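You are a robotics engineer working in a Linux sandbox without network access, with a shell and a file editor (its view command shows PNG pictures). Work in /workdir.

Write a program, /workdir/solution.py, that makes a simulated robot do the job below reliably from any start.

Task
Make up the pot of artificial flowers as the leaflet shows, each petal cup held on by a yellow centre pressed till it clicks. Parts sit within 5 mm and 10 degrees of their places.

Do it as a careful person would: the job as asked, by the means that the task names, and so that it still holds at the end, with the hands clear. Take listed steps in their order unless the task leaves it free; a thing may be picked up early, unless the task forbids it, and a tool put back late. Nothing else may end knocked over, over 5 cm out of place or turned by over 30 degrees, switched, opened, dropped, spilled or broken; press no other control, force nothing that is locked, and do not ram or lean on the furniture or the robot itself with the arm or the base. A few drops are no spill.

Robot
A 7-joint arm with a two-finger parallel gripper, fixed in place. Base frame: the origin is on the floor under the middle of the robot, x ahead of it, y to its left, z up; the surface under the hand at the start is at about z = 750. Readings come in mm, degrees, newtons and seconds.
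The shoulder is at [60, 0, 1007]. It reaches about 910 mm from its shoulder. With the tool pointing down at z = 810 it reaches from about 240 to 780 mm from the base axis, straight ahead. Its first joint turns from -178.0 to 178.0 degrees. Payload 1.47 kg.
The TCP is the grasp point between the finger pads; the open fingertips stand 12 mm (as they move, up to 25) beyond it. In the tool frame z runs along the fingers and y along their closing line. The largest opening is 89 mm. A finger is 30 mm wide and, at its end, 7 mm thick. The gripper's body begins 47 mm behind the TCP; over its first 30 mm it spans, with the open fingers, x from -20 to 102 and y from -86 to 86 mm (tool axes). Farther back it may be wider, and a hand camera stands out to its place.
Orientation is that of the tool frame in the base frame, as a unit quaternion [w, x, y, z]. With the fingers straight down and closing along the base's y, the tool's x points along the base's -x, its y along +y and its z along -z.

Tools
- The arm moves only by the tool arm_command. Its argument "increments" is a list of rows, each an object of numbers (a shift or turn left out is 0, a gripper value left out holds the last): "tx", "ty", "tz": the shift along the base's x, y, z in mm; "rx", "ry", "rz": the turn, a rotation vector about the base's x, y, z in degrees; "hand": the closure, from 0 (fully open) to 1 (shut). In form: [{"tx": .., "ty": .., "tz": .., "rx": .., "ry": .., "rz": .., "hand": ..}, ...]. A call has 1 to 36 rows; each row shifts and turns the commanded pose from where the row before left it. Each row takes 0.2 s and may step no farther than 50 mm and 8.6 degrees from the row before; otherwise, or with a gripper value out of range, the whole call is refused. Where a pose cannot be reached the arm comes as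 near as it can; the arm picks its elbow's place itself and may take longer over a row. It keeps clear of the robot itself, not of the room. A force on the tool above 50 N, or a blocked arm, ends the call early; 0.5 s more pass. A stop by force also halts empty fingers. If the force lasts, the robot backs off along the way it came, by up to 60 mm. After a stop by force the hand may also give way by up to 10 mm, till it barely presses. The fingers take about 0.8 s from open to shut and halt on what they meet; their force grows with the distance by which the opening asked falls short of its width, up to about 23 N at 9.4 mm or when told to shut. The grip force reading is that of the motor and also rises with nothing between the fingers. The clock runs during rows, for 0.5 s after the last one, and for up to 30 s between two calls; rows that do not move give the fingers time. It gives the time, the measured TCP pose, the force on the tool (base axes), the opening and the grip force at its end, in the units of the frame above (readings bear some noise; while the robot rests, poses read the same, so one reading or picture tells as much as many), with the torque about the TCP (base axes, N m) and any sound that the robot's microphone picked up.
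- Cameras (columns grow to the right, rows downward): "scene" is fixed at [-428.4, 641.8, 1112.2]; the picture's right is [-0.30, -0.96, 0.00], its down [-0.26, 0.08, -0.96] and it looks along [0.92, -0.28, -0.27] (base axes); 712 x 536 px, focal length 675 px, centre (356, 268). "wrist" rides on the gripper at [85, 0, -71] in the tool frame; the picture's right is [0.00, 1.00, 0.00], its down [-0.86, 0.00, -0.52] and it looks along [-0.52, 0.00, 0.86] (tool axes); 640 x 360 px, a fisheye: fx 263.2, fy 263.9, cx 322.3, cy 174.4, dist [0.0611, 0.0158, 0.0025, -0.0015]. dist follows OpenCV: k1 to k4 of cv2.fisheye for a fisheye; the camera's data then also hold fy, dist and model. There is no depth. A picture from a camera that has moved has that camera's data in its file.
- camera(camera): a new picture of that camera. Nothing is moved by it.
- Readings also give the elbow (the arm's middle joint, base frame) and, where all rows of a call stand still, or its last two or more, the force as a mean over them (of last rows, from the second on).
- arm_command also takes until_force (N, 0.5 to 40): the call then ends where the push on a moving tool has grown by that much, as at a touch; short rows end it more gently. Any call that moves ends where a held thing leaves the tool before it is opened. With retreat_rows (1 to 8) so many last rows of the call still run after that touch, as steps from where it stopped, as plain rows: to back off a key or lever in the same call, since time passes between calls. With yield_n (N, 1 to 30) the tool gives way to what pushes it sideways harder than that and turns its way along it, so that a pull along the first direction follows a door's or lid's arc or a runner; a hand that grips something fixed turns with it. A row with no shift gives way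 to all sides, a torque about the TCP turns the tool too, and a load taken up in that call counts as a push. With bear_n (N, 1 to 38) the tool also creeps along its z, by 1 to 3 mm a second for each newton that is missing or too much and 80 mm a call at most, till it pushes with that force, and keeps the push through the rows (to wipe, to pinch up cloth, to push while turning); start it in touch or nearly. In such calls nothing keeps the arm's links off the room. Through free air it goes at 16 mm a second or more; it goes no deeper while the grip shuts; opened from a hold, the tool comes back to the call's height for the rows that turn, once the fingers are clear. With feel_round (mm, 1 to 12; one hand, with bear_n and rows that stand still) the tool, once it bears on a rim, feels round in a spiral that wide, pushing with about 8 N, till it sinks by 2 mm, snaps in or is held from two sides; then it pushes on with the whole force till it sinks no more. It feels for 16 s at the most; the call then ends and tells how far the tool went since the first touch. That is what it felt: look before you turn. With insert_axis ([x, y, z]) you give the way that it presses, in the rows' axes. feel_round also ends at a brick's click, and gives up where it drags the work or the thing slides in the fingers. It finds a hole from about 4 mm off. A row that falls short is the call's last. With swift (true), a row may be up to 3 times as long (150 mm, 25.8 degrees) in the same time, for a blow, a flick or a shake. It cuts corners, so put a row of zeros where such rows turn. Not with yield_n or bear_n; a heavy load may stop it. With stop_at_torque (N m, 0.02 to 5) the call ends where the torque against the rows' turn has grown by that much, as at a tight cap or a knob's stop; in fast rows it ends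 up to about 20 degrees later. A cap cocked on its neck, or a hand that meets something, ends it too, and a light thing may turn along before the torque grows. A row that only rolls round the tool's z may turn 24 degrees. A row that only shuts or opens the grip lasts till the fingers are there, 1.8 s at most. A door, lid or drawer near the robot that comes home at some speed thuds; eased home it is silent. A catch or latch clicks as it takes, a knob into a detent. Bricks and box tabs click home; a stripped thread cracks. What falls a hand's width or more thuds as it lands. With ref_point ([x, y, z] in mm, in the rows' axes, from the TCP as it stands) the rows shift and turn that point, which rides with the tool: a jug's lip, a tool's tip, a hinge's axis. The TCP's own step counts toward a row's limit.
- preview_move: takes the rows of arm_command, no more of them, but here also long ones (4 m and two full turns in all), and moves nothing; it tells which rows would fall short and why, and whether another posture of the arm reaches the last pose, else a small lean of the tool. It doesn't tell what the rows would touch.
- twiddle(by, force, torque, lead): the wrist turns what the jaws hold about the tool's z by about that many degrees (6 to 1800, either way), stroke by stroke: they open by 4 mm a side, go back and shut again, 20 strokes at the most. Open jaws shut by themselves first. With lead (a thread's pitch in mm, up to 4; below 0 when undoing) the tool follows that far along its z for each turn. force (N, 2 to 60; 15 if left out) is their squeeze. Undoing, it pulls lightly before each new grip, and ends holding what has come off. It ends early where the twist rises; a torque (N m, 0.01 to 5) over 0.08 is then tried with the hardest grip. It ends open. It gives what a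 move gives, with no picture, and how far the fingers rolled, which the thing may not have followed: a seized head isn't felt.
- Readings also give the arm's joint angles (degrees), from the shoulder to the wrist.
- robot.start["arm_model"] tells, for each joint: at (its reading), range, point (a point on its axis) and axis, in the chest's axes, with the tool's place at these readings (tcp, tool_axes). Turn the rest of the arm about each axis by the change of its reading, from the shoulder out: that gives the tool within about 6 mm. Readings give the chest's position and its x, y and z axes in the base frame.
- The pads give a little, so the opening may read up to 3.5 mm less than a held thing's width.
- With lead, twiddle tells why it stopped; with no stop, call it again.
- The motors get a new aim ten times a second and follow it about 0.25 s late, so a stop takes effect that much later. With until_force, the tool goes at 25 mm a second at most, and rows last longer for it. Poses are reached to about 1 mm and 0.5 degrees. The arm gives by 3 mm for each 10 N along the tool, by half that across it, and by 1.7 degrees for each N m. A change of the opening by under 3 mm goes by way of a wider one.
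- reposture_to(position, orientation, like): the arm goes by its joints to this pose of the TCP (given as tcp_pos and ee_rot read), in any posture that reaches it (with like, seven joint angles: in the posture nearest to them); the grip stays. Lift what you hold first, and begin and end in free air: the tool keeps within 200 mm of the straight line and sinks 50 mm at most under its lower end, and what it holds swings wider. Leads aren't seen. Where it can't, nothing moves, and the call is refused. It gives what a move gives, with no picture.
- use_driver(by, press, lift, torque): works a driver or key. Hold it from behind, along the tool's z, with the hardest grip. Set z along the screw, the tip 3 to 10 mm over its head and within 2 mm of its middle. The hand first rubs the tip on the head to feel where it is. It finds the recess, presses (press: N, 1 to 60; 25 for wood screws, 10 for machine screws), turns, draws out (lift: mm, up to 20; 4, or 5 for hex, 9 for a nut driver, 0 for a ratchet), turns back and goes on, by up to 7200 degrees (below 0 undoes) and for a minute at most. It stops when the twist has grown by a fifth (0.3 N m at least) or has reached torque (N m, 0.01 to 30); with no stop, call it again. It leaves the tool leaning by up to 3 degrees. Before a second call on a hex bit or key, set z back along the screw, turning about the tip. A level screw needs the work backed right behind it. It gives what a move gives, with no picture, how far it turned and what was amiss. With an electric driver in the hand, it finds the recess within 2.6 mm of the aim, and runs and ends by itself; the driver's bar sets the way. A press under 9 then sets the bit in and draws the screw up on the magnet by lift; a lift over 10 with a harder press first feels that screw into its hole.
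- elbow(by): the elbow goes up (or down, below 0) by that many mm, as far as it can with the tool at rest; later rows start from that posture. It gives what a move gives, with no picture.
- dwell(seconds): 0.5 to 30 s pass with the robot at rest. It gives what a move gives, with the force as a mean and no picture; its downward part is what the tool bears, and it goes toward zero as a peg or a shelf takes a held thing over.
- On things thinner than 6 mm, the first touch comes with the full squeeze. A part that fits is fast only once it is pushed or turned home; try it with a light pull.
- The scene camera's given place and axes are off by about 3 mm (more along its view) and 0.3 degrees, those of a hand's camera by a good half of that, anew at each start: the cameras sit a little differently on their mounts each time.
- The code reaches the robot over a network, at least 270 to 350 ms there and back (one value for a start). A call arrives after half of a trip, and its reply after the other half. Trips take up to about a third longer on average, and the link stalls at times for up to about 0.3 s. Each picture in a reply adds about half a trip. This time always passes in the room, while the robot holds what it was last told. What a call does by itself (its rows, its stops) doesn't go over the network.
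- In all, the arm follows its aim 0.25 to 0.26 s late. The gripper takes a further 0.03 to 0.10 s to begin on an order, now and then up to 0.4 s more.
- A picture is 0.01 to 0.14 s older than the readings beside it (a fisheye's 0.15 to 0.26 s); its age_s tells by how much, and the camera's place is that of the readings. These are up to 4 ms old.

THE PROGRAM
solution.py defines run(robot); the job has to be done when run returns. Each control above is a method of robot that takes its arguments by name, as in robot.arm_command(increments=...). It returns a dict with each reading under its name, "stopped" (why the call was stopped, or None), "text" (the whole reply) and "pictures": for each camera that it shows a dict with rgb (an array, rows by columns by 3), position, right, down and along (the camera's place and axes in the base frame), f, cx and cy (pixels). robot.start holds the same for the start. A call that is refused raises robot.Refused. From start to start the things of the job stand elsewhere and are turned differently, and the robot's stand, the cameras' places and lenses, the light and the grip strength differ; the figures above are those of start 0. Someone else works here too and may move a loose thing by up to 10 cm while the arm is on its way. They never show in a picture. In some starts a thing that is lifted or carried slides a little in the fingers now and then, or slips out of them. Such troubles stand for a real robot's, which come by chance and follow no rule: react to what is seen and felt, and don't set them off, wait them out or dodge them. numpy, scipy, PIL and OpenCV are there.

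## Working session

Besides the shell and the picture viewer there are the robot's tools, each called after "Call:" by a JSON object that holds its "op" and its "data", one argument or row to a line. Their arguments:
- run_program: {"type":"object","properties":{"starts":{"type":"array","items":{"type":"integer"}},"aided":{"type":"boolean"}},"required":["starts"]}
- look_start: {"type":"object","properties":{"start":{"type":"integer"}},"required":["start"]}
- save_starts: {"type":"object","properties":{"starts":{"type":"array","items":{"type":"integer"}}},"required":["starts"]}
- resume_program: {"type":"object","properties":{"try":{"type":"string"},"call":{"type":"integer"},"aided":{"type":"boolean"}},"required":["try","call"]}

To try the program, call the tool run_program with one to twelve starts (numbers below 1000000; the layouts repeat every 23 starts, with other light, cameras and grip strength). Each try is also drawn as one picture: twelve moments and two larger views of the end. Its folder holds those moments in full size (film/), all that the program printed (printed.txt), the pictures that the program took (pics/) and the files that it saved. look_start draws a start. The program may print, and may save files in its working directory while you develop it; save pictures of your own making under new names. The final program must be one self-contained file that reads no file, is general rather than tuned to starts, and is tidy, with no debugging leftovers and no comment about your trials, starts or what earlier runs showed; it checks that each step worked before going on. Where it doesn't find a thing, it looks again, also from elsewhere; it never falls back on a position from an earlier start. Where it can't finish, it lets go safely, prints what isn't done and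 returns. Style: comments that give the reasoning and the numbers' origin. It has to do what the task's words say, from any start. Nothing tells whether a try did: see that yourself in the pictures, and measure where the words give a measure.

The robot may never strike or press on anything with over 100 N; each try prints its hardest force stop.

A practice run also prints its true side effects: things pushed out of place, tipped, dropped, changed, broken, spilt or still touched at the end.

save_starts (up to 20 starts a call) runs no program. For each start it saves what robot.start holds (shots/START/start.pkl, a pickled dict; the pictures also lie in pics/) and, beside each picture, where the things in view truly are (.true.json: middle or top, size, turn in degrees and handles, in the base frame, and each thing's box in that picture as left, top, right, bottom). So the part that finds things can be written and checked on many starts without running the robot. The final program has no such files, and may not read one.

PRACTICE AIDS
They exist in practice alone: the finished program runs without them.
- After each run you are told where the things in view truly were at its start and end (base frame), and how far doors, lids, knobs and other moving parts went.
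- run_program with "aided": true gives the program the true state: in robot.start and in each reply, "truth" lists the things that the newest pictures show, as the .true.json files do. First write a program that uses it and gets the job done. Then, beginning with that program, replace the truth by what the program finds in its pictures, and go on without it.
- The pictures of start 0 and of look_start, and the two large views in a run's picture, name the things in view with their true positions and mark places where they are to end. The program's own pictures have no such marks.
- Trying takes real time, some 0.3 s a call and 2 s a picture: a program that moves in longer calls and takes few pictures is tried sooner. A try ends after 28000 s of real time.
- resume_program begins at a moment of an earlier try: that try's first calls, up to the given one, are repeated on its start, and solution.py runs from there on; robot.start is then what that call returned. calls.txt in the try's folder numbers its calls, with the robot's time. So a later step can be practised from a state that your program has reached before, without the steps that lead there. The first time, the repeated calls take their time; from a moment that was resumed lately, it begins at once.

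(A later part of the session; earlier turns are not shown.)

```bash
cd /workdir && cat src/h_job.py
```

```text
# ---------------------------------------------------------------------------------------------------------- the job

COUNTS = {POT: 1, BLOCK: 1, HOLDER: 9, SPRIG: 4, STEM: 4, SPIKE: 1, CUP: 4, CENTRE: 4}
# The leaflet's steps: each kind, and the block's holes that its parts go into or stand over.
STEPS = [(BLOCK, Block.MIDDLE), (SPRIG, Block.CORNERS), (STEM, Block.SIDES), (CUP, Block.SIDES),
         (CENTRE, Block.SIDES), (SPIKE, Block.MIDDLE)]
ON_STEM = {CUP: STEM, CENTRE: CUP}              # what has to be there first


class Joint:
    """How a part goes home: its `way` from the first touch to its seat, how far `short` of that a stop may seem to be,
    how far off it may be and still `enter`, the `force` that tells a stop, the `step` of a row while it feels its way,
    and the `play` that frees the fingers."""

    def __init__(self, way, short, enter, force, step, play):
        self.way, self.short, self.enter, self.force, self.step, self.play = way, short, enter, force, step, play

    def misses(self):
        """Where to try, in the tool's x and y: on the spot, then round it, first along x. The camera is least sure
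        of that direction."""
        ring = [(0, 0), (0, 0), (1, 0), (-1, 0), (0, 1), (0, -1), (1.6, 1), (-1.6, -1), (1.6, -1), (-1.6, 1)]
        return np.array(ring) * self.enter


# Pocket 60.5 for a block of 58; holes of 7.9 for feet that taper to 2.6; sockets of 4.5 for pins that taper to 2.2. The
# depths are those at which the parts come to a stop.
JOINTS = {BLOCK: Joint(17.0, 4.0, 1.3, 7.0, 1.2, 8.0), SPRIG: Joint(31.0, 6.0, 2.3, 3.0, 1.5, 10.0),
          STEM: Joint(28.5, 6.0, 2.3, 3.0, 1.5, 12.0), SPIKE: Joint(26.5, 6.0, 2.3, 3.0, 1.5, 12.0),
          CUP: Joint(15.0, 8.0, 1.1, 2.5, 0.8, 10.0), CENTRE: Joint(9.5, None, 1.1, 3.0, 0.6, 6.0)}
# A 5.7 mm shaft in a 7.9 mm hole of that depth has 4 degrees of play, and its weight takes them up outward.
SAG = 4.0


class Job(Worker):
    """Makes up the pot. A place is a kind of part and a hole of the block."""

    def __init__(self, robot):
        super().__init__(robot)
        self.overview = []              # the first pictures of the table

    def part_at(self, kind, hole):
        return next((thing for thing in self.scene.all(kind) if thing.home == hole), None)

    # ---- getting to know the table

    def find_table(self):
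        """Finds the mat, the leaflet behind it and the things on it."""
        pictures = []
        for toward in (25, -15, 65, -55, 105):
            self.stand_over(toward)
            pictures.append(self.picture())
            mat = find_mat(pictures)
            if mat:
                break
        else:
            raise Missing("the mat with the parts is not to be seen")
        self.white = mat_colour(pictures, mat)
        self.scene = scene = Scene(mat)
        for picture in pictures:
            picture.classify(self.white)
        scene.find_leaflet(pictures)
        self.overview = pictures = pictures + self.survey()
        fit(mat, pictures, level_moves(3, 0.7))
        scene.find_leaflet(pictures)
        self.take_stock(pictures)

    def take_stock(self, pictures):
        """Looks in the pictures for every thing that is missing from what is known."""
        scene = self.scene
        known = list(scene.things)  #dev
        for kind, count in COUNTS.items():
            if kind is STEM and len(scene.all(STEM) + scene.all(SPIKE)) < COUNTS[STEM] + COUNTS[SPIKE]:
                scene.find_standing(pictures)
            if len(scene.all(kind)) < count:
                scene.find(kind, pictures, count - len(scene.all(kind)))
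        log("stock", *[thing for thing in scene.things if thing not in known])  #dev

    def calibrate(self):
        """Finds how the camera sits on its mount: seen with the hand turned and leaned in different ways, the block's
        holes have to come out at the same places. Then all else is placed anew in the first pictures."""
        scene, block = self.scene, self.need(BLOCK)[0]
        top, away = block.pose.along(BLOCK.height), bearing(block.middle)
        pictures = [self.look(top, distance, slant, [away + side], away + yaw) for distance, slant, side, yaw in
                    ((300, 20, 0, 0), (150, 15, 0, 0), (150, 20, 90, 90), (150, 35, 0, 0), (150, 20, -90, -90),
                     (150, 25, 90, -60))]
        mouths = np.array([BLOCK.hole(key).p for key in Block.CORNERS + Block.SIDES])
        seen = []
        for picture in pictures:
            alone = Thing(BLOCK, block.pose)
            if fit(alone, [picture], np.r_[shifts(3), turns(1.5)], slacks=(4.0, 2.0, 1.2, 1.0), pull=0.001) > 0.6:
                seen.append((picture, picture.project(alone.pose.to_world(mouths))))
        if len(seen) < len(pictures) - 1:
            raise Lost(block, "the stem block is not where it was taken to be")

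        def unpack(guess):
            return (self.mount * Pose(guess[:3], turn(guess[3:6])),
                    flat_pose(block.pose.p + guess[6:9], block.pose.yaw + guess[9]))

        def errors(guess):
            mount, pose = unpack(guess)
            off = [picture.pixels((picture.tool * mount).to_local(pose.to_world(mouths))) - pixels
                   for picture, pixels in seen]
            # Pixels are good to about 0.3; the mount to 2 mm and 0.2 degrees, by the robot's description.
            return np.r_[np.ravel(off) / 0.3, guess[:3] / 2, guess[3:6] / 0.2]
        result = least_squares(lambda guess: errors(guess - 10), np.full(10, 10.0), diff_step=0.003, loss="soft_l1")
        log("calibrate", len(seen), result.x - 10, "rms", np.sqrt(np.mean(result.fun ** 2)), block)  #dev
        if np.mean(result.fun ** 2) > 4:
            raise Lost(block, "the stem block has moved between the pictures")
        self.mount, block.pose = unpack(result.x - 10)
        for picture in self.overview:
            picture.camera = picture.tool * self.mount
        for thing in scene.things:
            if thing is not block:
                scene.fit_resting(thing, nearest(self.overview, thing.middle, 4), 0.7)
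        self.take_stock(self.overview)

    def need(self, kind):
        """The loose things of a kind; if none is known, they are looked for anew, from other places each time."""
        for spread, shift in ((70, 0), (30, 70), (-40, -70)):
            if not self.scene.loose(kind):
                self.take_stock(self.survey(spread, shift))
        if not self.scene.loose(kind):
            raise Missing(f"no {kind.name} is to be found")
        return self.scene.loose(kind)

    def search(self, thing):
        """Looks for a thing that has gone, first round where it was and then all over the table; the mat may have slid,
        too. A part that was put into the pot and shows nowhere else is taken to be there after all."""
        scene, kind = self.scene, thing.kind
        if thing.home is None:
            scene.things.remove(thing)
        spot = np.r_[thing.middle[:2], MAT_Z]
        # A long part may have stayed upright on the pot; from 380 mm the fingers pass over it.
        pictures = [self.look(spot, 380 if kind.long else 300, 22, [bearing(spot) + side]) for side in (0, 120, -120)]
        others = list(scene.things)
        scene.find(kind, pictures, 1)
        if scene.things == others and kind.long:
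            pictures += [self.look(spot + UP * 80, 340, 40, [bearing(spot) + side]) for side in (-70, 180, 70)]
            scene.find_leaning(kind, pictures, spot)
        if scene.things == others:
            pictures += self.survey(50)
            mat = Thing(MAT, scene.mat.pose)
            if fit(mat, pictures, level_moves(6, 1.5)) > match(scene.mat, pictures) + 0.15:
                change = mat.pose * scene.mat.pose.inverse()
                for each in scene.things + [scene.mat]:
                    each.pose = change * each.pose
            if kind in (STEM, SPIKE):
                scene.find_standing(pictures)
            if scene.things == others:
                scene.find(kind, pictures, 1)
        log("search", *[thing for thing in scene.things if thing not in others])  #dev
        if thing.home and scene.things != others:
            scene.things.remove(thing)
        scene.ghosts.append(Thing(kind, thing.pose))
        self.take_stock(pictures)

    # ---- the places

    def seat(self, kind, hole):
        """The pose of a part that is home in a place."""
        if kind is BLOCK:
            return self.need(POT)[0].pose * Pose(UP * Pot.POCKET_FLOOR)
        if kind in ON_STEM:
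            return self.part_at(STEM, hole).pose * Pose(UP * (CUP_SEAT if kind is CUP else CENTRE_SEAT))
        return self.scene.all(BLOCK)[0].pose * BLOCK.hole(hole) * Pose(-UP * JOINTS[kind].way)

    def carriers(self, kind, hole):
        """What the fingers come close to by design: the pot round the block, the flower under a cup or a centre."""
        if kind is BLOCK:
            return self.scene.all(POT)
        return [self.part_at(below, hole) for below in (STEM, CUP) if kind in ON_STEM]

    def move_pot(self, change):
        for thing in self.scene.things:
            if thing.kind is POT or thing.home is not None:
                thing.pose = change * thing.pose

    def track_pot(self, picture, gain=0.08):
        """Fits the pot, or the block's empty holes once that is in; False if they do not show. The pot seldom moves, so
        what is known stands unless the picture suits another pose better by `gain`."""
        seen = Thing(POT, self.scene.all(POT)[0].pose)
        block = self.part_at(BLOCK, (0, 0))
        if block:
            keys = [key for key in Block.CORNERS + Block.SIDES + Block.MIDDLE
                    if not any(self.part_at(kind, key) for kind in (SPRIG, STEM, SPIKE))
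                    and picture.shows(block.pose.to_world(BLOCK.hole(key).p))]
            if not keys:
                return False
            seen = Thing(Holes(keys), block.pose)
        known, before = seen.pose, match(seen, [picture])
        score = fit(seen, [picture], level_moves(1.5, 1.0))
        log("track", seen, seen.pose.p - known.p, wrap(seen.pose.yaw - known.yaw), before, len(keys) if block else 0)  #dev
        if score > max(before + gain, 0.5):
            self.move_pot(seen.pose * known.inverse())
        return score > 0.4

    def find_pot(self):
        """Looks down at the pot between the flowers; where it has been moved, finds it by its rim."""
        def look_down(distance):
            pot = self.scene.all(POT)[0]
            return self.look(pot.middle, distance, 8, pot.pose.yaw + np.arange(45, 360, 90.0))

        if self.track_pot(look_down(290)):
            return
        pot, table = self.scene.all(POT)[0], Scene(self.scene.mat)
        table.leaflet = self.scene.leaflet
        pictures = [self.look(pot.middle, 320, 15, [bearing(pot.middle) + side]) for side in (90, -90)]
        tries = [table.explain(POT, place, pictures) for place in table.signs(POT, pictures)[:6] + [pot.middle]]
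        found = max(filter(None, tries), key=lambda thing: thing.score, default=None)
        log("find pot", found)  #dev
        if not found or found.score < (0.25 if length(found.middle - pot.middle) < 5 else 0.35):
            raise Setback("the pot is not to be seen")
        yaw = pot.pose.yaw + wrap(found.pose.yaw - pot.pose.yaw, POT.symmetry)
        self.move_pot(flat_pose(found.pose.p, yaw) * pot.pose.inverse())
        self.track_pot(look_down(270), 0.0)

    def track_stem(self, hole, pictures):
        """Fits a stem, which leans loosely in its hole, and moves its cup along with it; False if it does not show."""
        stem, cup = self.part_at(STEM, hole), self.part_at(CUP, hole)
        seen = Thing(FLOWER if cup else STEM, stem.pose, sunk=85.0)
        moves = np.r_[turns(2.0, stem.pose.R.T[:2]), shifts(0.5 if len(pictures) > 1 else 0.05, stem.pose.z)]
        fit(seen, pictures, moves, stem.pose.along(stem.sunk / 2), (6.0, 3.0, 1.5, 1.0), contrast=0.8 if cup else 0.4)
        log("stem", seen, "tip moved", seen.pose.along(126) - stem.pose.along(126), [match(seen, [p]) for p in pictures])  #dev
        if max(match(seen, [picture]) for picture in pictures) < (0.2 if cup else 0.4):
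            return False
        stem.pose = seen.pose
        if cup:
            cup.pose = self.seat(CUP, hole)
        return True

    # ---- one part

    def fetch(self, kind, hole):
        """Picks up the loose part that is easiest to take to the place. One that cannot be taken there as it lies is
        first carried to a free spot."""
        def shifting(hold):
            return self.placing(kind, hold.pose, hold.width + 8, spots, [thing])[0]

        seats, carriers = [(0.0, self.seat(kind, hole))], self.carriers(kind, hole)
        inserting = {hold: self.placing(kind, hold.pose, hold.width + 8, seats, carriers)[0] for hold in HOLDS[kind]}
        least = min(hold.cost + cost for hold, cost in inserting.items())
        if least == np.inf:
            raise Setback("the hand cannot get to its place")
        thing = None
        for _ in range(6):
            plans = [(min(self.picking(each, HOLDS[kind], inserting.get)[0] - least,
                          7 + self.picking(each, SHIFTING_HOLDS[kind])[0]), each) for each in self.need(kind)]
            inspected, thing = thing, min(plans, key=lambda plan: plan[0])[1]
            if thing is not inspected:
                self.inspect(thing)
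            cost, direct = self.picking(thing, HOLDS[kind], inserting.get)
            log("fetch", thing, "cost", cost, least, [plan[0] for plan in plans])  #dev
            if cost > least + 8:
                spots = self.free_seats(thing)
                shift_cost, shift = self.picking(thing, SHIFTING_HOLDS[kind] + HOLDS[kind], shifting)
                log("shift", shift_cost, len(spots))  #dev
                if min(shift_cost, cost - least) > 22:
                    self.nudge(thing)
                    continue
                if shift_cost + least + 1 < cost:
                    self.grasp(thing, *shift[1:])
                    self.put_down(spots)
                    continue
            self.grasp(thing, *direct[1:])
            return self.measure_clearly()
        raise Setback(f"the {kind.name} cannot be grasped where it is")

    def sight(self, kind, hole, tool):
        """Pictures of the stem that a held part is to go on; once the part is over it, it hides the pin. From over the
        pot's middle a bare head shows against the plain mat."""
        seat = self.seat(kind, hole)
        if kind is CUP:
            return [self.look(seat.p, 150, 18, [bearing(seat.z) + side]) for side in (130, -130)]
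        return [self.look(seat.p, 150, 25, bearing(tool.R[:, 0]) + np.array([80, -80]))]

    def approach(self, kind, hole):
        """Brings the held part over its place and sights that anew. Returns the tool's pose for the part at home."""
        for last in (False, True):
            seat = self.seat(kind, hole)
            _, best = self.placing(kind, self.in_hand, self.hold.width + 8, [(0.0, seat)],
                                   [self.held, *self.carriers(kind, hole)])
            if best is None:
                raise Setback(f"the {kind.name} cannot be put in as it is held")
            tool = best[1]
            pictures = self.sight(kind, hole, tool) if kind in ON_STEM else []
            if kind is BLOCK:
                self.track_pot(self.look(self.scene.all(POT)[0].middle, 200, 5, [bearing(tool.R[:, 0])]), 0.0)
            self.travel(tool.moved(seat.z * (JOINTS[kind].way + (30 if kind in ON_STEM else 22))))
            pictures.append(self.picture())
            if not kind.long:
                self.measure_held(pictures[-1])
                held = self.in_hand.to_world(kind.balls[:, :3])
                pictures = [picture.without([(picture.tool.to_world(held), 6)]) for picture in pictures]
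            if self.track_stem(hole, pictures) if kind in ON_STEM else self.track_pot(pictures[-1]) or last:
                return self.aligned(kind, tool, self.in_hand, self.seat(kind, hole))
            if not last:
                self.find_pot()
        raise Lost(self.part_at(ON_STEM[kind], hole), f"the {ON_STEM[kind].name} is not in its place")

    def push(self, kind, tool, seat):
        """Sets the held part over its place and pushes it in by feel. True if it came home: a centre clicks, the
        others come to a stop at their full depth."""
        arm, joint = self.arm, JOINTS[kind]
        over = tool.moved(seat.z * (joint.way + 3))
        if arm.feel(over, 4, joint.force):
            arm.settle(over, self.in_hand.p, seat.z, joint.enter / 3)
            arm.feel(tool.moved(-seat.z * 6), joint.step, joint.force)
        foot = seat.to_local(arm.pose.to_world(self.in_hand.p))
        log("push", kind.name, "foot", frame(seat.z, arm.pose.R[:, 0]).T @ seat.R @ foot, "force", arm.pose.R.T @ arm.force, bool(arm.stopped), [l for l in arm.text.split("\n") if "heard" in l])  #dev
        if "snap" in arm.text if kind is CENTRE else arm.stopped and foot[2] < joint.short:
            return True
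        arm.feel(arm.aim.moved(seat.z * max(joint.way + 8 - foot[2], 1)), 4, 10)
        return False

    def insert(self, kind, hole):
        """Takes the held part to its place and tries until it is home. A miss may mean that it has slid."""
        joint, thing = JOINTS[kind], self.held
        for number, miss in enumerate(joint.misses()):
            if number % 3 == 1 and kind.long:
                self.measure_clearly()
            tool, seat = self.approach(kind, hole), self.seat(kind, hole)
            if self.caught_by_pin():
                self.measure_clearly()
            elif self.push(kind, tool.moved(frame(seat.z, tool.R[:, 0])[:, :2] @ miss), seat):
                self.release(joint.play)
                thing.home, thing.pose = hole, seat
                if kind.long:
                    thing.sunk, pivot = joint.way, seat.along(joint.way / 2)
                    axes = turn(unit(np.cross(UP, seat.z)) * SAG * (kind is STEM)) @ seat.R
                    thing.pose = Pose(pivot - axes[:, 2] * joint.way / 2, axes)
                return
        raise Setback(f"the {kind.name} does not go in")

    def shows_home(self, thing, picture):
        if thing.kind is BLOCK:
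            return self.track_pot(picture, 0.0)
        if thing.kind is CUP:
            return self.track_stem(thing.home, [picture])
        rod = self.part_at(STEM, thing.home) if thing.kind is CENTRE else thing
        seen = Thing(thing.kind, thing.pose, sunk=thing.sunk + 40 * (thing.kind in (STEM, SPIKE)))
        fit(seen, [picture], turns(2.0, thing.pose.R.T[:2]), rod.pose.along(rod.sunk / 2))
        log("check", seen, seen.middle - thing.middle)  #dev
        return seen.score > 0.35

    def check(self, thing):
        """Looks whether a part stands in its place now that the fingers are off it; in doubt, from two more sides."""
        if self.shows_home(thing, self.picture()):
            return
        for side in bearing(thing.pose.z) + np.array([130, -130]):
            if self.shows_home(thing, self.look(thing.middle, 170, 22, [side])):
                return
        raise Lost(thing, f"the {thing.kind.name} did not stay in its place")

    def recover(self, setback):
        """Empties the hand after a setback, and finds again what has gone."""
        arm, lost = self.arm, [setback.thing] if isinstance(setback, Lost) else []
        if self.held and not arm.holding:
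            self.held.pose = arm.pose * self.in_hand
            lost, self.held = lost + [self.held], None
        try:
            if self.held:
                self.put_down()
        except Lost as gone:
            lost.append(gone.thing)
        for thing in lost:
            self.search(thing)

    def ready_for(self, kind, hole):
        """Whether a place is empty, and what it rests on is there."""
        under = self.part_at(ON_STEM[kind], hole) if kind in ON_STEM else kind is BLOCK or self.part_at(BLOCK, (0, 0))
        return bool(under) and not self.part_at(kind, hole)

    def fill(self, kind, hole):
        """Gets a part into a place."""
        log("==", kind.name, hole)  #dev
        if self.ready_for(kind, hole):
            self.fetch(kind, hole)
            self.insert(kind, hole)
            self.check(self.part_at(kind, hole))
            self.arm.wary = False

    # ---- the whole

    def persist(self, step, *arguments):
        """Does a step, with a few fresh starts after setbacks; the last round only clears up. True if it was done."""
        setback = None
        for left in range(9, -1, -1):
            try:
                self.recover(setback)
                if left:
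                    step(*arguments)
                return left > 0
            except Missing as why:
                print(f"Left out: {why}.")
                break
            except Setback as why:
                print(f"Setback: {why}.")
                setback = why
        return False

    def stand_clear(self):
        """Ends with the hand empty and high over the table. What found no free spot is set down where it hangs."""
        if self.arm.holding:
            self.arm.feel(self.arm.aim.moved(UP * (TABLE_Z - self.arm.aim.p[2])), 4, 2)
            self.release(10)
        self.stand_over(bearing(self.arm.pose.p))

    def make_up(self):
        """Takes the steps in order, and goes round once more for what was left out. Returns the places left empty."""
        places = [(kind, hole) for kind, holes in STEPS for hole in holes]
        if self.persist(self.find_table) and self.persist(self.need, POT) and self.persist(self.calibrate):
            for place in 2 * places:
                if self.ready_for(*place):
                    self.persist(self.fill, *place)
            places = [place for place in places if not self.part_at(*place)]
        try:
            self.stand_clear()
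        except Setback as why:
            print(f"The hand could not be raised: {why}.")
        return places


def run(robot):
    empty = Job(robot).make_up()
    for kind, hole in empty:
        print(f"Not done: the {kind.name} " + ("in the pot." if kind is BLOCK else f"at hole {hole} of the block."))
    if not empty:
        print("The pot of flowers is made up.")
```

```bash
cd /workdir && cat src/g_worker.py
```

```text
# ---------------------------------------------------------------------------------------------------------- handling

class Hold:
    """A way to hold a part. The pads pinch it `height` above its foot, where it is `width` wide; that point lies
    `across` from the pads' middle line and `depth` from their tips. The foot points `slant` degrees off the fingers'
    direction, toward the camera. The fingers come and go `play` wider than the part, and have got it if they shut to
    within `leeway` of its width."""

    def __init__(self, height, width, slant, across, depth, play, cost, leeway):
        self.height, self.width, self.play, self.cost, self.leeway = height, width, play, cost, leeway
        self.pinch = np.array([across, 0, tip_reach(width) - depth])
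        foot = np.array([sin(slant), 0, cos(slant)])
        self.pose = Pose(self.pinch + foot * height, frame(-foot, np.array([cos(slant), 0, -sin(slant)])))
        self.name = (height, int(slant), across, depth, play)  #dev


def holds(height, width, slants, acrosses, depth, cost=0.0, leeway=4.0):
    """Holds at one height. The first slant and offset are the best liked, and ample play is better than little."""
    return [Hold(height, width, slant, across, depth, play, cost + 0.3 * i + 0.4 * j + 0.8 * k, leeway)
            for i, slant in enumerate(slants) for j, across in enumerate(acrosses) for k, play in enumerate((14, 8, 5))]


# To be put in, a part is held near its top, so that the fingers stay above what is in the pot already, and with its
# foot in the camera's view. The steep slants serve for stems and spikes that lie. A centre is pinched with a corner of
# the pads: their whole width would wedge in the cup's rim as they open. If it reads any thinner than it is, it has been
# caught by its rounded top.
HOLDS = {
    BLOCK: holds(28, 58, (0,), (0, 10, -10), 6),
    SPRIG: holds(96, 12, (45, 55, 35, 65), (9,), 6),
    STEM: holds(110, 14, (0, 15, -15), (0,), 12) + holds(110, 14, (50, 60, 40), (-12,), 4, 1.0),
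    SPIKE: holds(155, 15, (0, 15, -15), (0,), 9) + holds(150, 15, (45, 38, 49), (-12,), 4, 1.0),
    CUP: holds(17, 48, (0,), (0,), 10) + holds(17, 48, (0, -10, -20), (0,), 7, 0.7),
    CENTRE: holds(18, 12.3, (-24, -30), (-9,), 4, leeway=0.7) + holds(18, 12.3, (24,), (9,), 4, 1.5, leeway=0.7)
    + holds(20, 12.3, (-15,), (-8,), 3.5, 1.5, leeway=0.7) + holds(20, 12.3, (15,), (8,), 3.5, 3.0, leeway=0.7)}
# What lies on its side is taken at a slant and tipped up; past 40 degrees toward it, the camera would meet the mat.
UPENDING_HOLDS = {CENTRE: holds(20, 12.3, (35, 28, 40), (-11.5,), 4), BLOCK: holds(24, 58, (-55, 35, -63, 28), (0,), 6)}
# Holds that serve only to carry a part to a free spot, from where it can be taken as above.
ACROSS_SPRIG = np.array([77, 95, 60, 110, 45, 130])
SHIFTING_HOLDS = {
    BLOCK: UPENDING_HOLDS[BLOCK] + holds(26, 58, (20, -20), (0,), 10) + holds(10, 58, (125, -145), (0,), 6)
    + holds(17, 58, (90, -90, 70, -70, 110, -110), (0,), 0) + holds(6, 58, (180,), (0,), 6),
    SPRIG: [hold for side in (1, -1) for hold in
            holds(96, 12, side * ACROSS_SPRIG[:-1], (side * 10,), 5)
            + holds(36, 6, side * ACROSS_SPRIG, (side * -11,), 4)
            + holds(26, 6, side * ACROSS_SPRIG, (side * -10, 0), 4, 0.3)
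            + holds(26, 6, side * ACROSS_SPRIG, (side * 10,), 4, 4.0)
            + holds(9, 6, side * ACROSS_SPRIG, (10, -10), 4, 1.5)],
    STEM: holds(110, 14, (88, -88), (0, 10, -10), 5) + holds(65, 6, (88, -88), (0,), 2)
    + holds(25, 6, (88, -88), (0,), 2, 1.0),
    SPIKE: holds(140, 15, (88, -88), (0, 10, -10), 5) + holds(95, 6, (88, -88), (0,), 2, 1.0),
    CUP: holds(17, 48, (0, 15, -15, 30, -30, 45, -45), (0,), 10) + holds(14, 48, (125, 118), (-10,), 4)
    + holds(14, 48, (-145,), (10,), 4, 0.5),
    CENTRE: UPENDING_HOLDS[CENTRE] + holds(18, 12.3, (0, 15, -15, 30, -30), (0,), 6)
    + holds(12, 12.3, (90, -90), (0, 10, -10), 4.5, 1.0) + holds(12, 12.3, (60, -120, -145, -155), (-11.5,), 4, 1.5)
    + holds(7, 12.3, (180, -160), (-8,), 4)}
# The tilts at which a part may be let go, and those at which it then comes to rest. A cup's weight is low, so that it
# rolls back onto its base from its side; a centre that stands on its head is left to topple.
LETTING_GO = {BLOCK: {0: 0, 90: 90}, SPRIG: {78: 78}, STEM: {88: 88}, SPIKE: {88: 88}, CUP: {0: 0, 88: 0},
              CENTRE: {0: 0, 90: 90, 125: 90}}


def tightness(gap, ample):
    """The cost of a gap: nothing if it is ample, and infinite under 1 mm."""
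    return np.inf if gap < 1 else 5 * ramp(gap, ample, 1) ** 2


def way_out(pose):
    """A standing part comes and goes along itself, a lying one straight up."""
    return pose.z if pose.z[2] > 0.7 else UP


def set_on_mat(kind, spot, axes):
    """The pose of a part with these axes that touches the mat, its middle over the spot."""
    pose = Pose(spot - axes[:, 2] * kind.height / 2, axes)
    return pose.moved(UP * (MAT_Z - (pose.to_world(kind.balls[:, :3])[:, 2] - kind.balls[:, 3]).min()))


def tools_round(kind, pose, held, step):
    """The tool's poses with a part at `pose`, rolled round the part's axis; `held` is the part in the tool frame. The
    fingers point downward by 20 degrees at the least."""
    if kind.round:
        pose = Pose(pose.p, frame(pose.z, UP if abs(pose.z[2]) < 0.995 else EAST))
    rolls, tool = pose.R @ turn(UP * np.arange(0, 360, step if kind.round else kind.symmetry)[:, None]), held.inverse()
    return [Pose(pose.p + axes @ tool.p, axes @ tool.R) for axes in rolls if axes[2] @ tool.z < -sin(20)]


class Worker:
    """Looks at things, picks them up and puts them down, clear of all else."""

    def __init__(self, robot):
        self.robot, self.arm = robot, Arm(robot)
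        camera = robot.start["pictures"]["wrist"]
        self.mount = self.arm.pose.inverse() * Pose(camera["position"],
                                                    np.array([camera[axis] for axis in ("right", "down", "along")]).T)
        self.white = np.array([1.0, 1.0, 0.92])         # indoor light, until the mat has been seen
        self.scene = None
        self.held = self.hold = self.in_hand = None     # the thing, how it was taken, its pose in the tool frame
        self.failures = []                              # tool poses at which a move or a grasp went wrong

    # ---- moving

    def gap(self, room, tool):
        gap = room.hand_gap(tool, self.arm.opening)
        return min(gap, room.part_gap(self.held.kind, tool * self.in_hand)) if self.held else gap

    def cheapest(self, options, penalty, away=None):
        """The best of (cost, tool pose, ...) options, with reach, earlier failures and `penalty(option)` added:
        (cost, option). The pose has to be in reach also when it is shifted by `away(option)`."""
        best, options = (np.inf, None), sorted(options, key=lambda option: option[0])
        while options and options[0][0] < best[0]:
            some, options = options[:60], options[60:]
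            tools = [option[1] for option in some] + [option[1].moved(away(option)) for option in some if away]
            strains = self.arm.reach.solve(tools)[1] + [self.failure_cost(tool) for tool in tools]
            costs = [option[0] for option in some] + strains.reshape(-1, len(some)).max(0)
            for number in np.argsort(costs):
                if costs[number] >= best[0]:
                    break
                best = min(best, (costs[number] + penalty(some[number]), some[number]), key=lambda b: b[0])
        return best

    def failure_cost(self, tool):
        """What went wrong once may be chance, so it is not ruled out; but other ways are tried first."""
        return 4.0 * sum(length(tool.p - old.p) < 25 and np.sum(tool.R * old.R) > 1 + 2 * cos(25)
                         for old in self.failures)

    def detour(self, tool):
        """A small cost for leaning the tool and for turning it far from how it stands."""
        cosines = np.clip([-tool.z[2], (np.sum(tool.R * self.arm.aim.R) - 1) / 2], -1, 1)
        return np.degrees(np.arccos(cosines)) @ [1 / 70, 1 / 250]

    def clear_route(self, goal, ample):
        """Sets of joint angles that lead to the goal, with an `ample` gap to all things, or near the ends nearly as
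        much as they have. Ways grow from both ends until they meet: first straight up, then by random steps."""
        arm, room, ends = self.arm, Room(self.scene, [self.held]), (self.arm.aim, goal)
        gaps = [self.gap(room, end) - 2 for end in ends]

        def clear(start, end):
            return all(self.gap(room, pose) >= min([ample] + [gap for at, gap in zip(ends, gaps)
                                                              if length(pose.p - at.p) < 130])
                       for pose in arm.reach.sweep(start, end, 12, 5, eased=False)[::-1])

        joints = arm.reach.solve(ends)[0]
        joints[0, 6] = arm.joints[6] + wrap(joints[0, 6] - arm.joints[6])
        if length(arm.reach.forward(joints[:1])[0][0] - arm.aim.p) > 3:
            return None
        if clear(*joints):
            return list(joints)
        ways = [[([each], end)] for each, end in zip(joints, ends)]
        for number in range(200):
            grown, others = ways[number % 2], ways[1 - number % 2]
            if number < 20:
                way, pose = grown[0]
                pose = pose.moved(UP * (max(end.p[2] for end in ends) + 30 * (number // 2) - pose.p[2]))
            else:
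                way, pose = grown[RANDOM.integers(len(grown))]
                pose = pose.moved(RANDOM.normal(0, 45, 3) + UP * 40 - heading(bearing(pose.p)) * 15)
            (via,), (strain,) = arm.reach.solve([pose])
            if strain < np.inf and len(way) < 4 and clear(way[-1], via):
                grown.append((way + [via], pose))
                for other, _ in others[:-4:-1]:
                    if clear(via, other[-1]):
                        return (way + [via] + other[::-1])[::-1 if number % 2 else 1]
        return None

    def travel(self, goal):
        """Goes to a pose by a clear route; where the arm falls short or meets something, once more from high above."""
        arm = self.arm
        arm.raise_elbow()
        for _ in range(2):
            route = self.clear_route(goal, 14) or self.clear_route(goal, 6)
            if route and arm.follow([pose for start, end in zip(route, route[1:]) if np.abs(end - start).max() > 0.2
                                     for pose in arm.reach.sweep(start, end, 45, 8.0)] + [goal]):
                if length(arm.pose.p - goal.p) > 2.5:
                    arm.aim = arm.pose
                    if length(arm.pose.p - goal.p) < 15:
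                        arm.straight(goal)
                if length(arm.pose.p - goal.p) < 4 and length(turn_vector(arm.pose.R @ goal.R.T)) < 2:
                    return
            log("travel: reposture", bool(route), goal.p, arm.pose.p, arm.joints)  #dev
            self.failures.append(goal)
            self.stand_over(bearing(goal.p))
        raise Setback("there is no clear way there")

    def stand_over(self, toward):
        """Rises above all that is on the table (the leaflet ends at z = 1020) and takes the plain posture, looking down
        on the table at that bearing."""
        arm = self.arm
        arm.aim = arm.pose
        height = 1110 + (self.held.kind.height if self.held else 0) / 2
        if arm.pose.p[2] < height:
            arm.straight(arm.aim.moved(UP * min(height - arm.pose.p[2], 100)), 40)
            level = arm.pose.p[:2] * np.clip(length(arm.pose.p[:2]), 380, 620) / length(arm.pose.p[:2])
            arm.straight(Pose([*level, height], arm.aim.R), 40)
        arm.swing_to(Pose(heading(toward) * 510 + UP * height, tool_axes(heading(toward - 90) * 24, toward)))

    # ---- looking

    def picture(self):
        """A picture from where the arm rests. The camera's place is reckoned from the tool's, which the rows steer."""
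        data = self.robot.camera(camera="wrist")["pictures"]["wrist"]
        return Picture(data, self.arm.pose, self.arm.opening, self.white, self.mount)

    def look(self, target, distance, slant, sides, yaw=None):
        """A picture of a point from about that distance and slant, from one of the bearings `sides`. The point shows
        above the fingers; with a short part in them, above that too, and with a long one, beside it."""
        beside = bool(self.held) and self.held.kind.long
        aim = turn([18 * beside, 0, 0]) @ turn([0, CAMERA_PITCH - (22 if self.held else 8), 0])
        options = []
        for farther, steeper, aside in [(0, 0, 0), (0, 0, 25), (0, 0, -25), (0, 12, 0), (50, 0, 0), (60, 15, 40),
                                        (60, 15, -40), (130, slant, 0)]:
            for side in sides:
                out = leaning(max(slant - steeper, 0), side + aside)
                for facing in np.arange(0, 360, 30.0):
                    axes = frame(-out, heading(facing)) @ aim
                    tool = Pose(target + out * (distance + farther) - axes @ CAMERA_AT, axes)
                    cost = farther / 40 + steeper / 12 + abs(aside) / 35 + self.detour(tool)
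                    options.append((cost + (0 if yaw is None else abs(wrap(facing - yaw)) / 20), tool))
        room = Room(self.scene, [self.held])
        _, best = self.cheapest(options, lambda option: tightness(self.gap(room, option[1]) - 9, 10))
        if best is None:
            raise Setback("there is no clear place to look from")
        self.travel(best[1])
        return self.picture()

    def survey(self, spread=0.0, shift=0.0):
        """Eight pictures from 330 mm over the mat, in two rows; they overlap so that several show each place."""
        mat, pictures = self.scene.mat.pose, []
        spots = [(-140, y) for y in (300, 100, -100, -300)] + [(50, y) for y in (-300, -100, 100, 300)]
        if mat.to_local(self.arm.pose.p)[1] < 0:
            spots = [(x, -y) for x, y in spots]
        for x, y in spots:
            options = []
            for lean in (24, 16, 8, 32, 0):
                for inward in (0, 0.15, 0.3, 0.5):
                    axes = tool_axes(heading(mat.yaw - 90) * lean, mat.yaw)
                    at = mat.to_world(np.array([x + np.sign(x) * spread, y + shift, 0]) * (1 - inward) + UP * 330)
                    options.append((abs(lean - 24) / 16 + inward * 5, Pose(at - axes @ CAMERA_AT, axes)))
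            room = Room(self.scene, [self.held])
            _, best = self.cheapest(options, lambda option: tightness(self.gap(room, option[1]) - 9, 10))
            if best:
                self.travel(best[1])
                pictures.append(self.picture())
        return pictures

    def inspect(self, thing):
        """Fits a loose thing anew in close pictures from two sides, since older ones may show it where it no longer is.
        A long part that lies is seen from its flanks, a short one from over its ends, a cup from over its opening.
        Where it turns out to rest otherwise than was thought, the pictures are taken again."""
< truncated lines 251-306 >
....kind, thing.pose, hold.pose, 10.0)]

        def penalty(option):
            _, tool, hold = option
            gap = room.hand_gap(tool, hold.width)
            for back in (0, 15, 30, 50):
                if gap >= 1:
                    gap = min(gap, room.hand_gap(tool.moved(-tool.z * back), hold.width + hold.play))
            if gap < 1:
                return np.inf
            if hold not in later:
                later[hold] = afterward(hold)
            return tightness(gap, 8) + later[hold]
        return self.cheapest(options, penalty, lambda option: -option[1].z * 50)

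    def free_seats(self, thing):
        """Poses on the mat's freest spots in which a part can rest and be taken again: (cost, pose)."""
        kind, mat = thing.kind, self.scene.mat.pose
        room = Room(self.scene, [thing])
        # A long part whose place in the fingers is in doubt may topple any way, and must not reach the table's edge.
        spans = MAT_HALF - (100 if kind.long and self.arm.wary else 40)
        spots = level_grid(mat, *(np.arange(-span, span + 1, 12.0) for span in spans)).reshape(-1, 3)
        free = np.minimum(cKDTree(room.balls[:, :2]).query(spots[:, :2])[0], 70)
        free -= np.abs(length(spots[:, :2]) - 500) / 15
        seats = []
        for _ in range(7):
            spot = spots[free.argmax()]
            free[length(spots - spot) < 55] = -np.inf
            for tilt, rest in LETTING_GO[kind].items():
                for toward in bearing(-spot) + np.array([0, 35, -35, 70, -70, 105, -105] if tilt else [0]):
                    pose, after = (set_on_mat(kind, spot, frame(leaning(each, toward), UP if each else heading(toward)))
                                   for each in (tilt, rest))
                    cost = tightness(room.part_gap(kind, pose.moved(UP * 12)) - 4, 12)
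                    if cost < np.inf:
                        again = UPENDING_HOLDS[kind] if rest == 90 else HOLDS[kind]
                        cost += self.picking(Thing(kind, after), again, without=thing)[0]
                    # A short part is laid on its side only where the hand cannot stand it up.
                    seats.append((cost + 8 * (tilt > 0 and not kind.long), pose))
        seats = sorted((seat for seat in seats if seat[0] < np.inf), key=lambda seat: seat[0])
        return [seat for tilt in LETTING_GO[kind]
                for seat in [seat for seat in seats if abs(angle(seat[1].z, UP) - tilt) < 1][:16]]

    @staticmethod
    def aligned(kind, tool, in_hand, pose):
        """The tool pose nearest to `tool` that has the part at `pose`, but for a turn that changes nothing."""
        now = tool * in_hand
        turned = swing(now.z, pose.z)
        if not kind.round:
            turned = turn(-pose.z * wrap(bearing(turned @ now.R[:, 0] @ pose.R), kind.symmetry)) @ turned
        return Pose(pose.p - turned @ tool.R @ in_hand.p, turned @ tool.R)

    # ---- taking and leaving

    def grasp(self, thing, tool, hold):
        """Takes a thing, lifts it clear and measures it in the fingers. A last picture from 45 mm off shows whether it
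        is still there; that view may be a poor one, so in doubt it is inspected once more."""
        arm, kind = self.arm, thing.kind
        arm.grip(hold.width + hold.play)
        self.travel(tool.moved(-tool.z * 45))
        picture, planned = self.picture(), thing.middle
        log("pregrasp", thing, "scores", [match(thing, [p]) for p in thing.views + [picture]])  #dev
        in_doubt = not self.shows(thing, [picture])
        if in_doubt:
            self.inspect(thing)
        else:
            self.scene.fit_resting(thing, thing.views + [picture], 0.5)
        if length(thing.middle - planned) > 6:
            raise Setback(f"the {kind.name} has moved")
        if in_doubt:
            self.travel(tool.moved(-tool.z * 45))
        tool = self.aligned(kind, tool, hold.pose, thing.pose)
        stops = [arm.aim] + [tool.moved(-tool.z * far) for far in (35, 8, 0)]
        way = [pose for a, b, step in zip(stops, stops[1:], (5, 5, 2)) for pose in leg(a, b, step, 2.0, eased=False)]
        back = tool.moved(-tool.z * 45)
        self.failures.append(tool)
        if arm.follow(way, until_force=3):
            arm.settle(tool, hold.pinch, 0 * UP, 0.7 if kind is CENTRE else 1.2)
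        elif length(arm.pose.p - tool.p) > 2:
            log("met", hold.name, arm.pose.R.T @ (arm.pose.p - tool.p), arm.pose.R.T @ arm.force)  #dev
            arm.straight(back)
            raise Setback(f"a finger met something on its way to the {kind.name}")
        arm.grip(0)
        log("grasp", hold.name, "width", arm.opening, "force", arm.force, "err", arm.pose.p - tool.p)  #dev
        if abs(arm.opening - hold.width) > hold.leeway:
            arm.grip(hold.width + hold.play)
            arm.straight(back)
            raise Setback(f"the fingers missed the {kind.name}")
        self.failures.pop()
        self.held, self.hold, arm.holding = thing, hold, True
        # Shutting centres the part between the pads and lines it up with them.
        seen = arm.pose.inverse() * thing.pose
        axes = swing(seen.z, seen.z * [1, 0, 1]) @ seen.R
        self.in_hand = Pose(seen.along(hold.height) * [1, 0, 1] - axes[:, 2] * hold.height, axes)
        self.lift()

    def lift(self):
        """Draws the held part out of its holder, or lifts it free the way that clears its neighbours best."""
        arm, thing = self.arm, self.held
        way = thing.pose.z * (thing.sunk + 14)
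        if not thing.sunk:
            room, fars = Room(self.scene, [thing]), np.array([12, 25, 40, 60, 85, 115])
            ways = [UP, *leaning(40, np.arange(0, 360, 45.0))] + ([thing.pose.z] if thing.tilt < 75 else [])
            gaps = np.array([[min(self.gap(room, arm.aim.moved(way * far)), 6) for far in fars] for way in ways])
            best = np.argmax(gaps @ [3, 3, 3, 1, 1, 1] / 12 - 1.2 * np.sign(np.arange(len(ways))))
            way = ways[best] * fars[1:][np.argmax(gaps[best, 1:] > min(gaps[best, 1:].max() - 1, 4))]
        thing.sunk = 0.0
        if not arm.feel(arm.aim.moved(way), 4, 8):
            raise Setback(f"the {thing.kind.name} is caught")

    def caught_by_pin(self):
        """Fingers that have shut by 5 mm more on a stem have let its head through. They are then on its pin, which
        takes a slide of 15 to 24 mm. True if that has newly happened."""
        if self.held.kind is not STEM or self.arm.opening > self.hold.width - 5:
            return False
        log("by the pin", self.arm.opening)  #dev
        self.hold, self.in_hand = copy.copy(self.hold), self.in_hand * Pose(-UP * 19)
        self.hold.width = self.arm.opening
        return True

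    def measure_held(self, picture):
        """Fits the held part in a picture: first as it was, then as if it had slid. False if it does not show well. The
        camera lies in the plane between the pads, so of a shift in that plane it sees only the part across its view;
        a larger one is taken to have gone downward."""
        self.caught_by_pin()
        tool, kind, pinch = picture.tool, self.held.kind, picture.tool.to_world(self.hold.pinch)
        y, pose, long = tool.R[:, 1], tool * self.in_hand, kind.long
        small = np.r_[shifts(0.8, unit(np.cross(y, pinch - picture.camera.p))), shifts(0.7, y),
                      turns(1.5 if long else 0.5, y), turns(1.0 if long else 0.5, np.cross(y, pose.z))]
        if not kind.round:
            small = np.r_[small, turns(1.5, pose.z)]
        tries = [Thing(Foot(kind) if long else kind, pose) for _ in range(2)]
        fit(tries[0], [picture], small, pinch, (3.0, 2.0, 1.0), contrast=0.6)
        fit(tries[1], [picture], np.r_[small, shifts(4, unit(UP - y * y[2])), turns(6, y)], pinch, (8.0, 4.0, 2.0, 1.0),
            contrast=0.6)
        best = tries[1] if tries[1].score > tries[0].score + 0.05 else tries[0]
        now = tool.inverse() * best.pose
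        shows = match(Thing(Foot(kind, alone=True), best.pose), [picture], 0.6) if long else best.score
        log("held", best, "foot", now.p - self.in_hand.p, "turn", angle(now.z, self.in_hand.z), [t.score for t in tries], "shows", shows)  #dev
        if shows > 0.3:
            self.in_hand = now
        return shows > 0.3

    def measure_clearly(self):
        """Measures the held part; a long one with nothing but the mat or the table behind its foot."""
        arm, kind, room = self.arm, self.held.kind, Room(self.scene, [self.held])

        def clutter(tool):
            foot = tool.to_world(self.in_hand.p)
            sight = unit(foot - tool.to_world(CAMERA_AT))
            if sight[2] > -0.3:
                return np.inf
            line = foot + sight * np.linspace(0, (TABLE_Z - foot[2]) / sight[2], 20)[:, None]
            edge = abs(self.scene.beyond_mat(line[-1]))
            return tightness(min(room.tree.query(line)[0].min(), edge, self.scene.before_leaflet(line[-1])) - 10, 10)

        if (not kind.long or clutter(arm.pose) < 1) and self.measure_held(self.picture()):
            return
        for nearest_spot in (25, 90):
            options = []
            for shift in level_grid(Pose(0 * UP), *2 * [np.arange(-200, 201, 25.0)]).reshape(-1, 3):
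                for up in (0, 40, 90):
                    if length(shift) >= nearest_spot:
                        options.append(((length(shift) + up) / 60, arm.aim.moved(shift + UP * up)))
            _, best = self.cheapest(options, lambda option: clutter(option[1])
                                    + tightness(self.gap(room, option[1]) - 9, 10))
            if best:
                self.travel(best[1])
            if self.measure_held(self.picture()):
                return
        arm.wary = True
        raise Setback(f"the {kind.name} does not show in the fingers")

    def release(self, play):
        """Opens by `play`, and draws the fingers off along the part and back."""
        arm, thing = self.arm, self.held
        thing.pose = arm.pose * self.in_hand
        self.held, arm.holding = None, False
        arm.grip(arm.opening + play)
        away = unit(way_out(thing.pose) - arm.aim.z)
        arm.feel(arm.aim.moved(away * 16), 4, 3)
        arm.straight(arm.aim.moved(away * 29))

    def put_down(self, seats=None):
        """Sets the held part down by feel on a free spot of the mat. Where the hand cannot lay it flat, it is let go
        with one end on the mat, as nearly flat as may be. One that may stick out anywhere is felt down from its whole
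        length above."""
        arm, thing, kind = self.arm, self.held, self.held.kind
        seats = seats or self.free_seats(thing)
        leaned = [(cost + 2 + off / 10, set_on_mat(kind, seat.along(kind.height / 2), swing(seat.z, way) @ seat.R))
                  for cost, seat in seats for off in (22, 45)
                  for way in [leaning(abs(angle(seat.z, UP) - off), bearing(seat.z if seat.z[2] < 0.7 else seat.p))]]
        hanging = [(cost + 20, set_on_mat(kind, seat.p, tool_axes(0 * UP, bearing(seat.p)) @ self.in_hand.R))
                   for cost, seat in seats]
        rise, seats = 24 + kind.height * arm.wary, seats + leaned + hanging
        _, best = self.placing(kind, self.in_hand, self.hold.width + 8, seats, [thing], max(rise, 55))
        if best is None:
            raise Setback(f"there is no free spot for the {kind.name}")
        _, tool, seat = best
        if arm.wary:
            self.stand_over(bearing(arm.pose.p))
        self.travel(tool.moved(UP * rise))
        if arm.feel(tool.moved(UP * 7), 4, 2):
            arm.feel(tool.moved(-UP * 8), 1.2, 1.5)
        log("put down", kind.name, seat.p, angle(seat.z, UP), "at", (arm.pose.p - tool.p), bool(arm.stopped))  #dev
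        self.release(8)
        thing.pose = seat
        self.inspect(thing)

    def pushes(self, thing):
        """Level pushes of 30 mm that would bring a part to where it can be grasped: (cost, point, direction). A long
        part swings like a rod on a table, round a point that is the farther off, the nearer its middle it is pushed."""
        kind, pose, room = thing.kind, thing.pose, Room(self.scene, [thing])
        for way in heading(bearing(pose.z) + (np.array([90, -90]) if kind.long else np.arange(0, 360, 45))):
            for off in (-0.35, -0.2, -0.07, 0.07, 0.2, 0.35) if kind.long else (0,):
                point, after = pose.along(kind.height * (0.5 + off)), pose.moved(way * 30)
                if off:
                    pivot = pose.along(kind.height * (0.5 - 0.1 / off))
                    turned = swing((point - pivot) * [1, 1, 0], (point + way * 30 - pivot) * [1, 1, 0])
                    after = Pose(pivot + turned @ (pose.p - pivot), turned @ pose.R)
                if room.part_gap(kind, after) > min(room.part_gap(kind, pose), 0) - 3:
                    cost = self.picking(Thing(kind, after), SHIFTING_HOLDS[kind] + HOLDS[kind], without=thing)[0]
                    yield min(cost, 15), point, way

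    def nudge(self, thing):
        """Pushes a part that no grasp gets at with the shut fingertips, 3 mm over the ground."""
        arm, room, others, options = self.arm, Room(self.scene), Room(self.scene, [thing]), []
        leans = [0 * UP] + [heading(toward) * lean for lean in (20, 40, 58) for toward in range(0, 360, 45)]
        for cost, point, way in self.pushes(thing):
            for axes in [tool_axes(lean, bearing(way) + yaw) for lean in leans for yaw in (90, -90, 0, 180)]:
                for off in range(12, 62, 6):
                    tips = np.r_[(point - way * off)[:2], self.scene.ground(point) + 3 + np.abs(axes[2, :2]) @ [16, 7]]
                    tool = Pose(tips - axes[:, 2] * tip_reach(0), axes)
                    options.append((cost + off / 8 + self.detour(tool), tool, way * (off + 18)))

        def penalty(option):
            _, tool, stroke = option
            gap = Room.FAR
            for where, shift in [(room, -tool.z * far) for far in (0, 15, 30, 50)] \
                    + [(others, stroke * share) for share in (0.33, 0.67, 1)]:
                gap = min(gap, where.hand_gap(tool.moved(shift), 0)) if gap >= 1 else gap
            return tightness(gap, 5)
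        _, best = self.cheapest(options, penalty, lambda option: -option[1].z * 50)
        if best is None:
            raise Setback(f"the {thing.kind.name} cannot be grasped where it is")
        _, tool, stroke = best
        way = unit(stroke)
        log("nudge", best[0], thing.pose.to_local(tool.along(25)), way, angle(tool.z, -UP), room.hand_gap(tool, 0))  #dev
        arm.grip(0)
        self.travel(tool.moved(-tool.z * 45))
        self.failures.append(tool)
        if arm.feel(tool, 4, 3):
            arm.feel(tool.moved(stroke), 2, 2)
            thing.pose = thing.pose.moved(way * 15 * (not arm.stopped))
            arm.straight(arm.aim.moved(-way * 4))
        arm.straight(arm.aim.moved(-tool.z * 45))
        self.inspect(thing)
```

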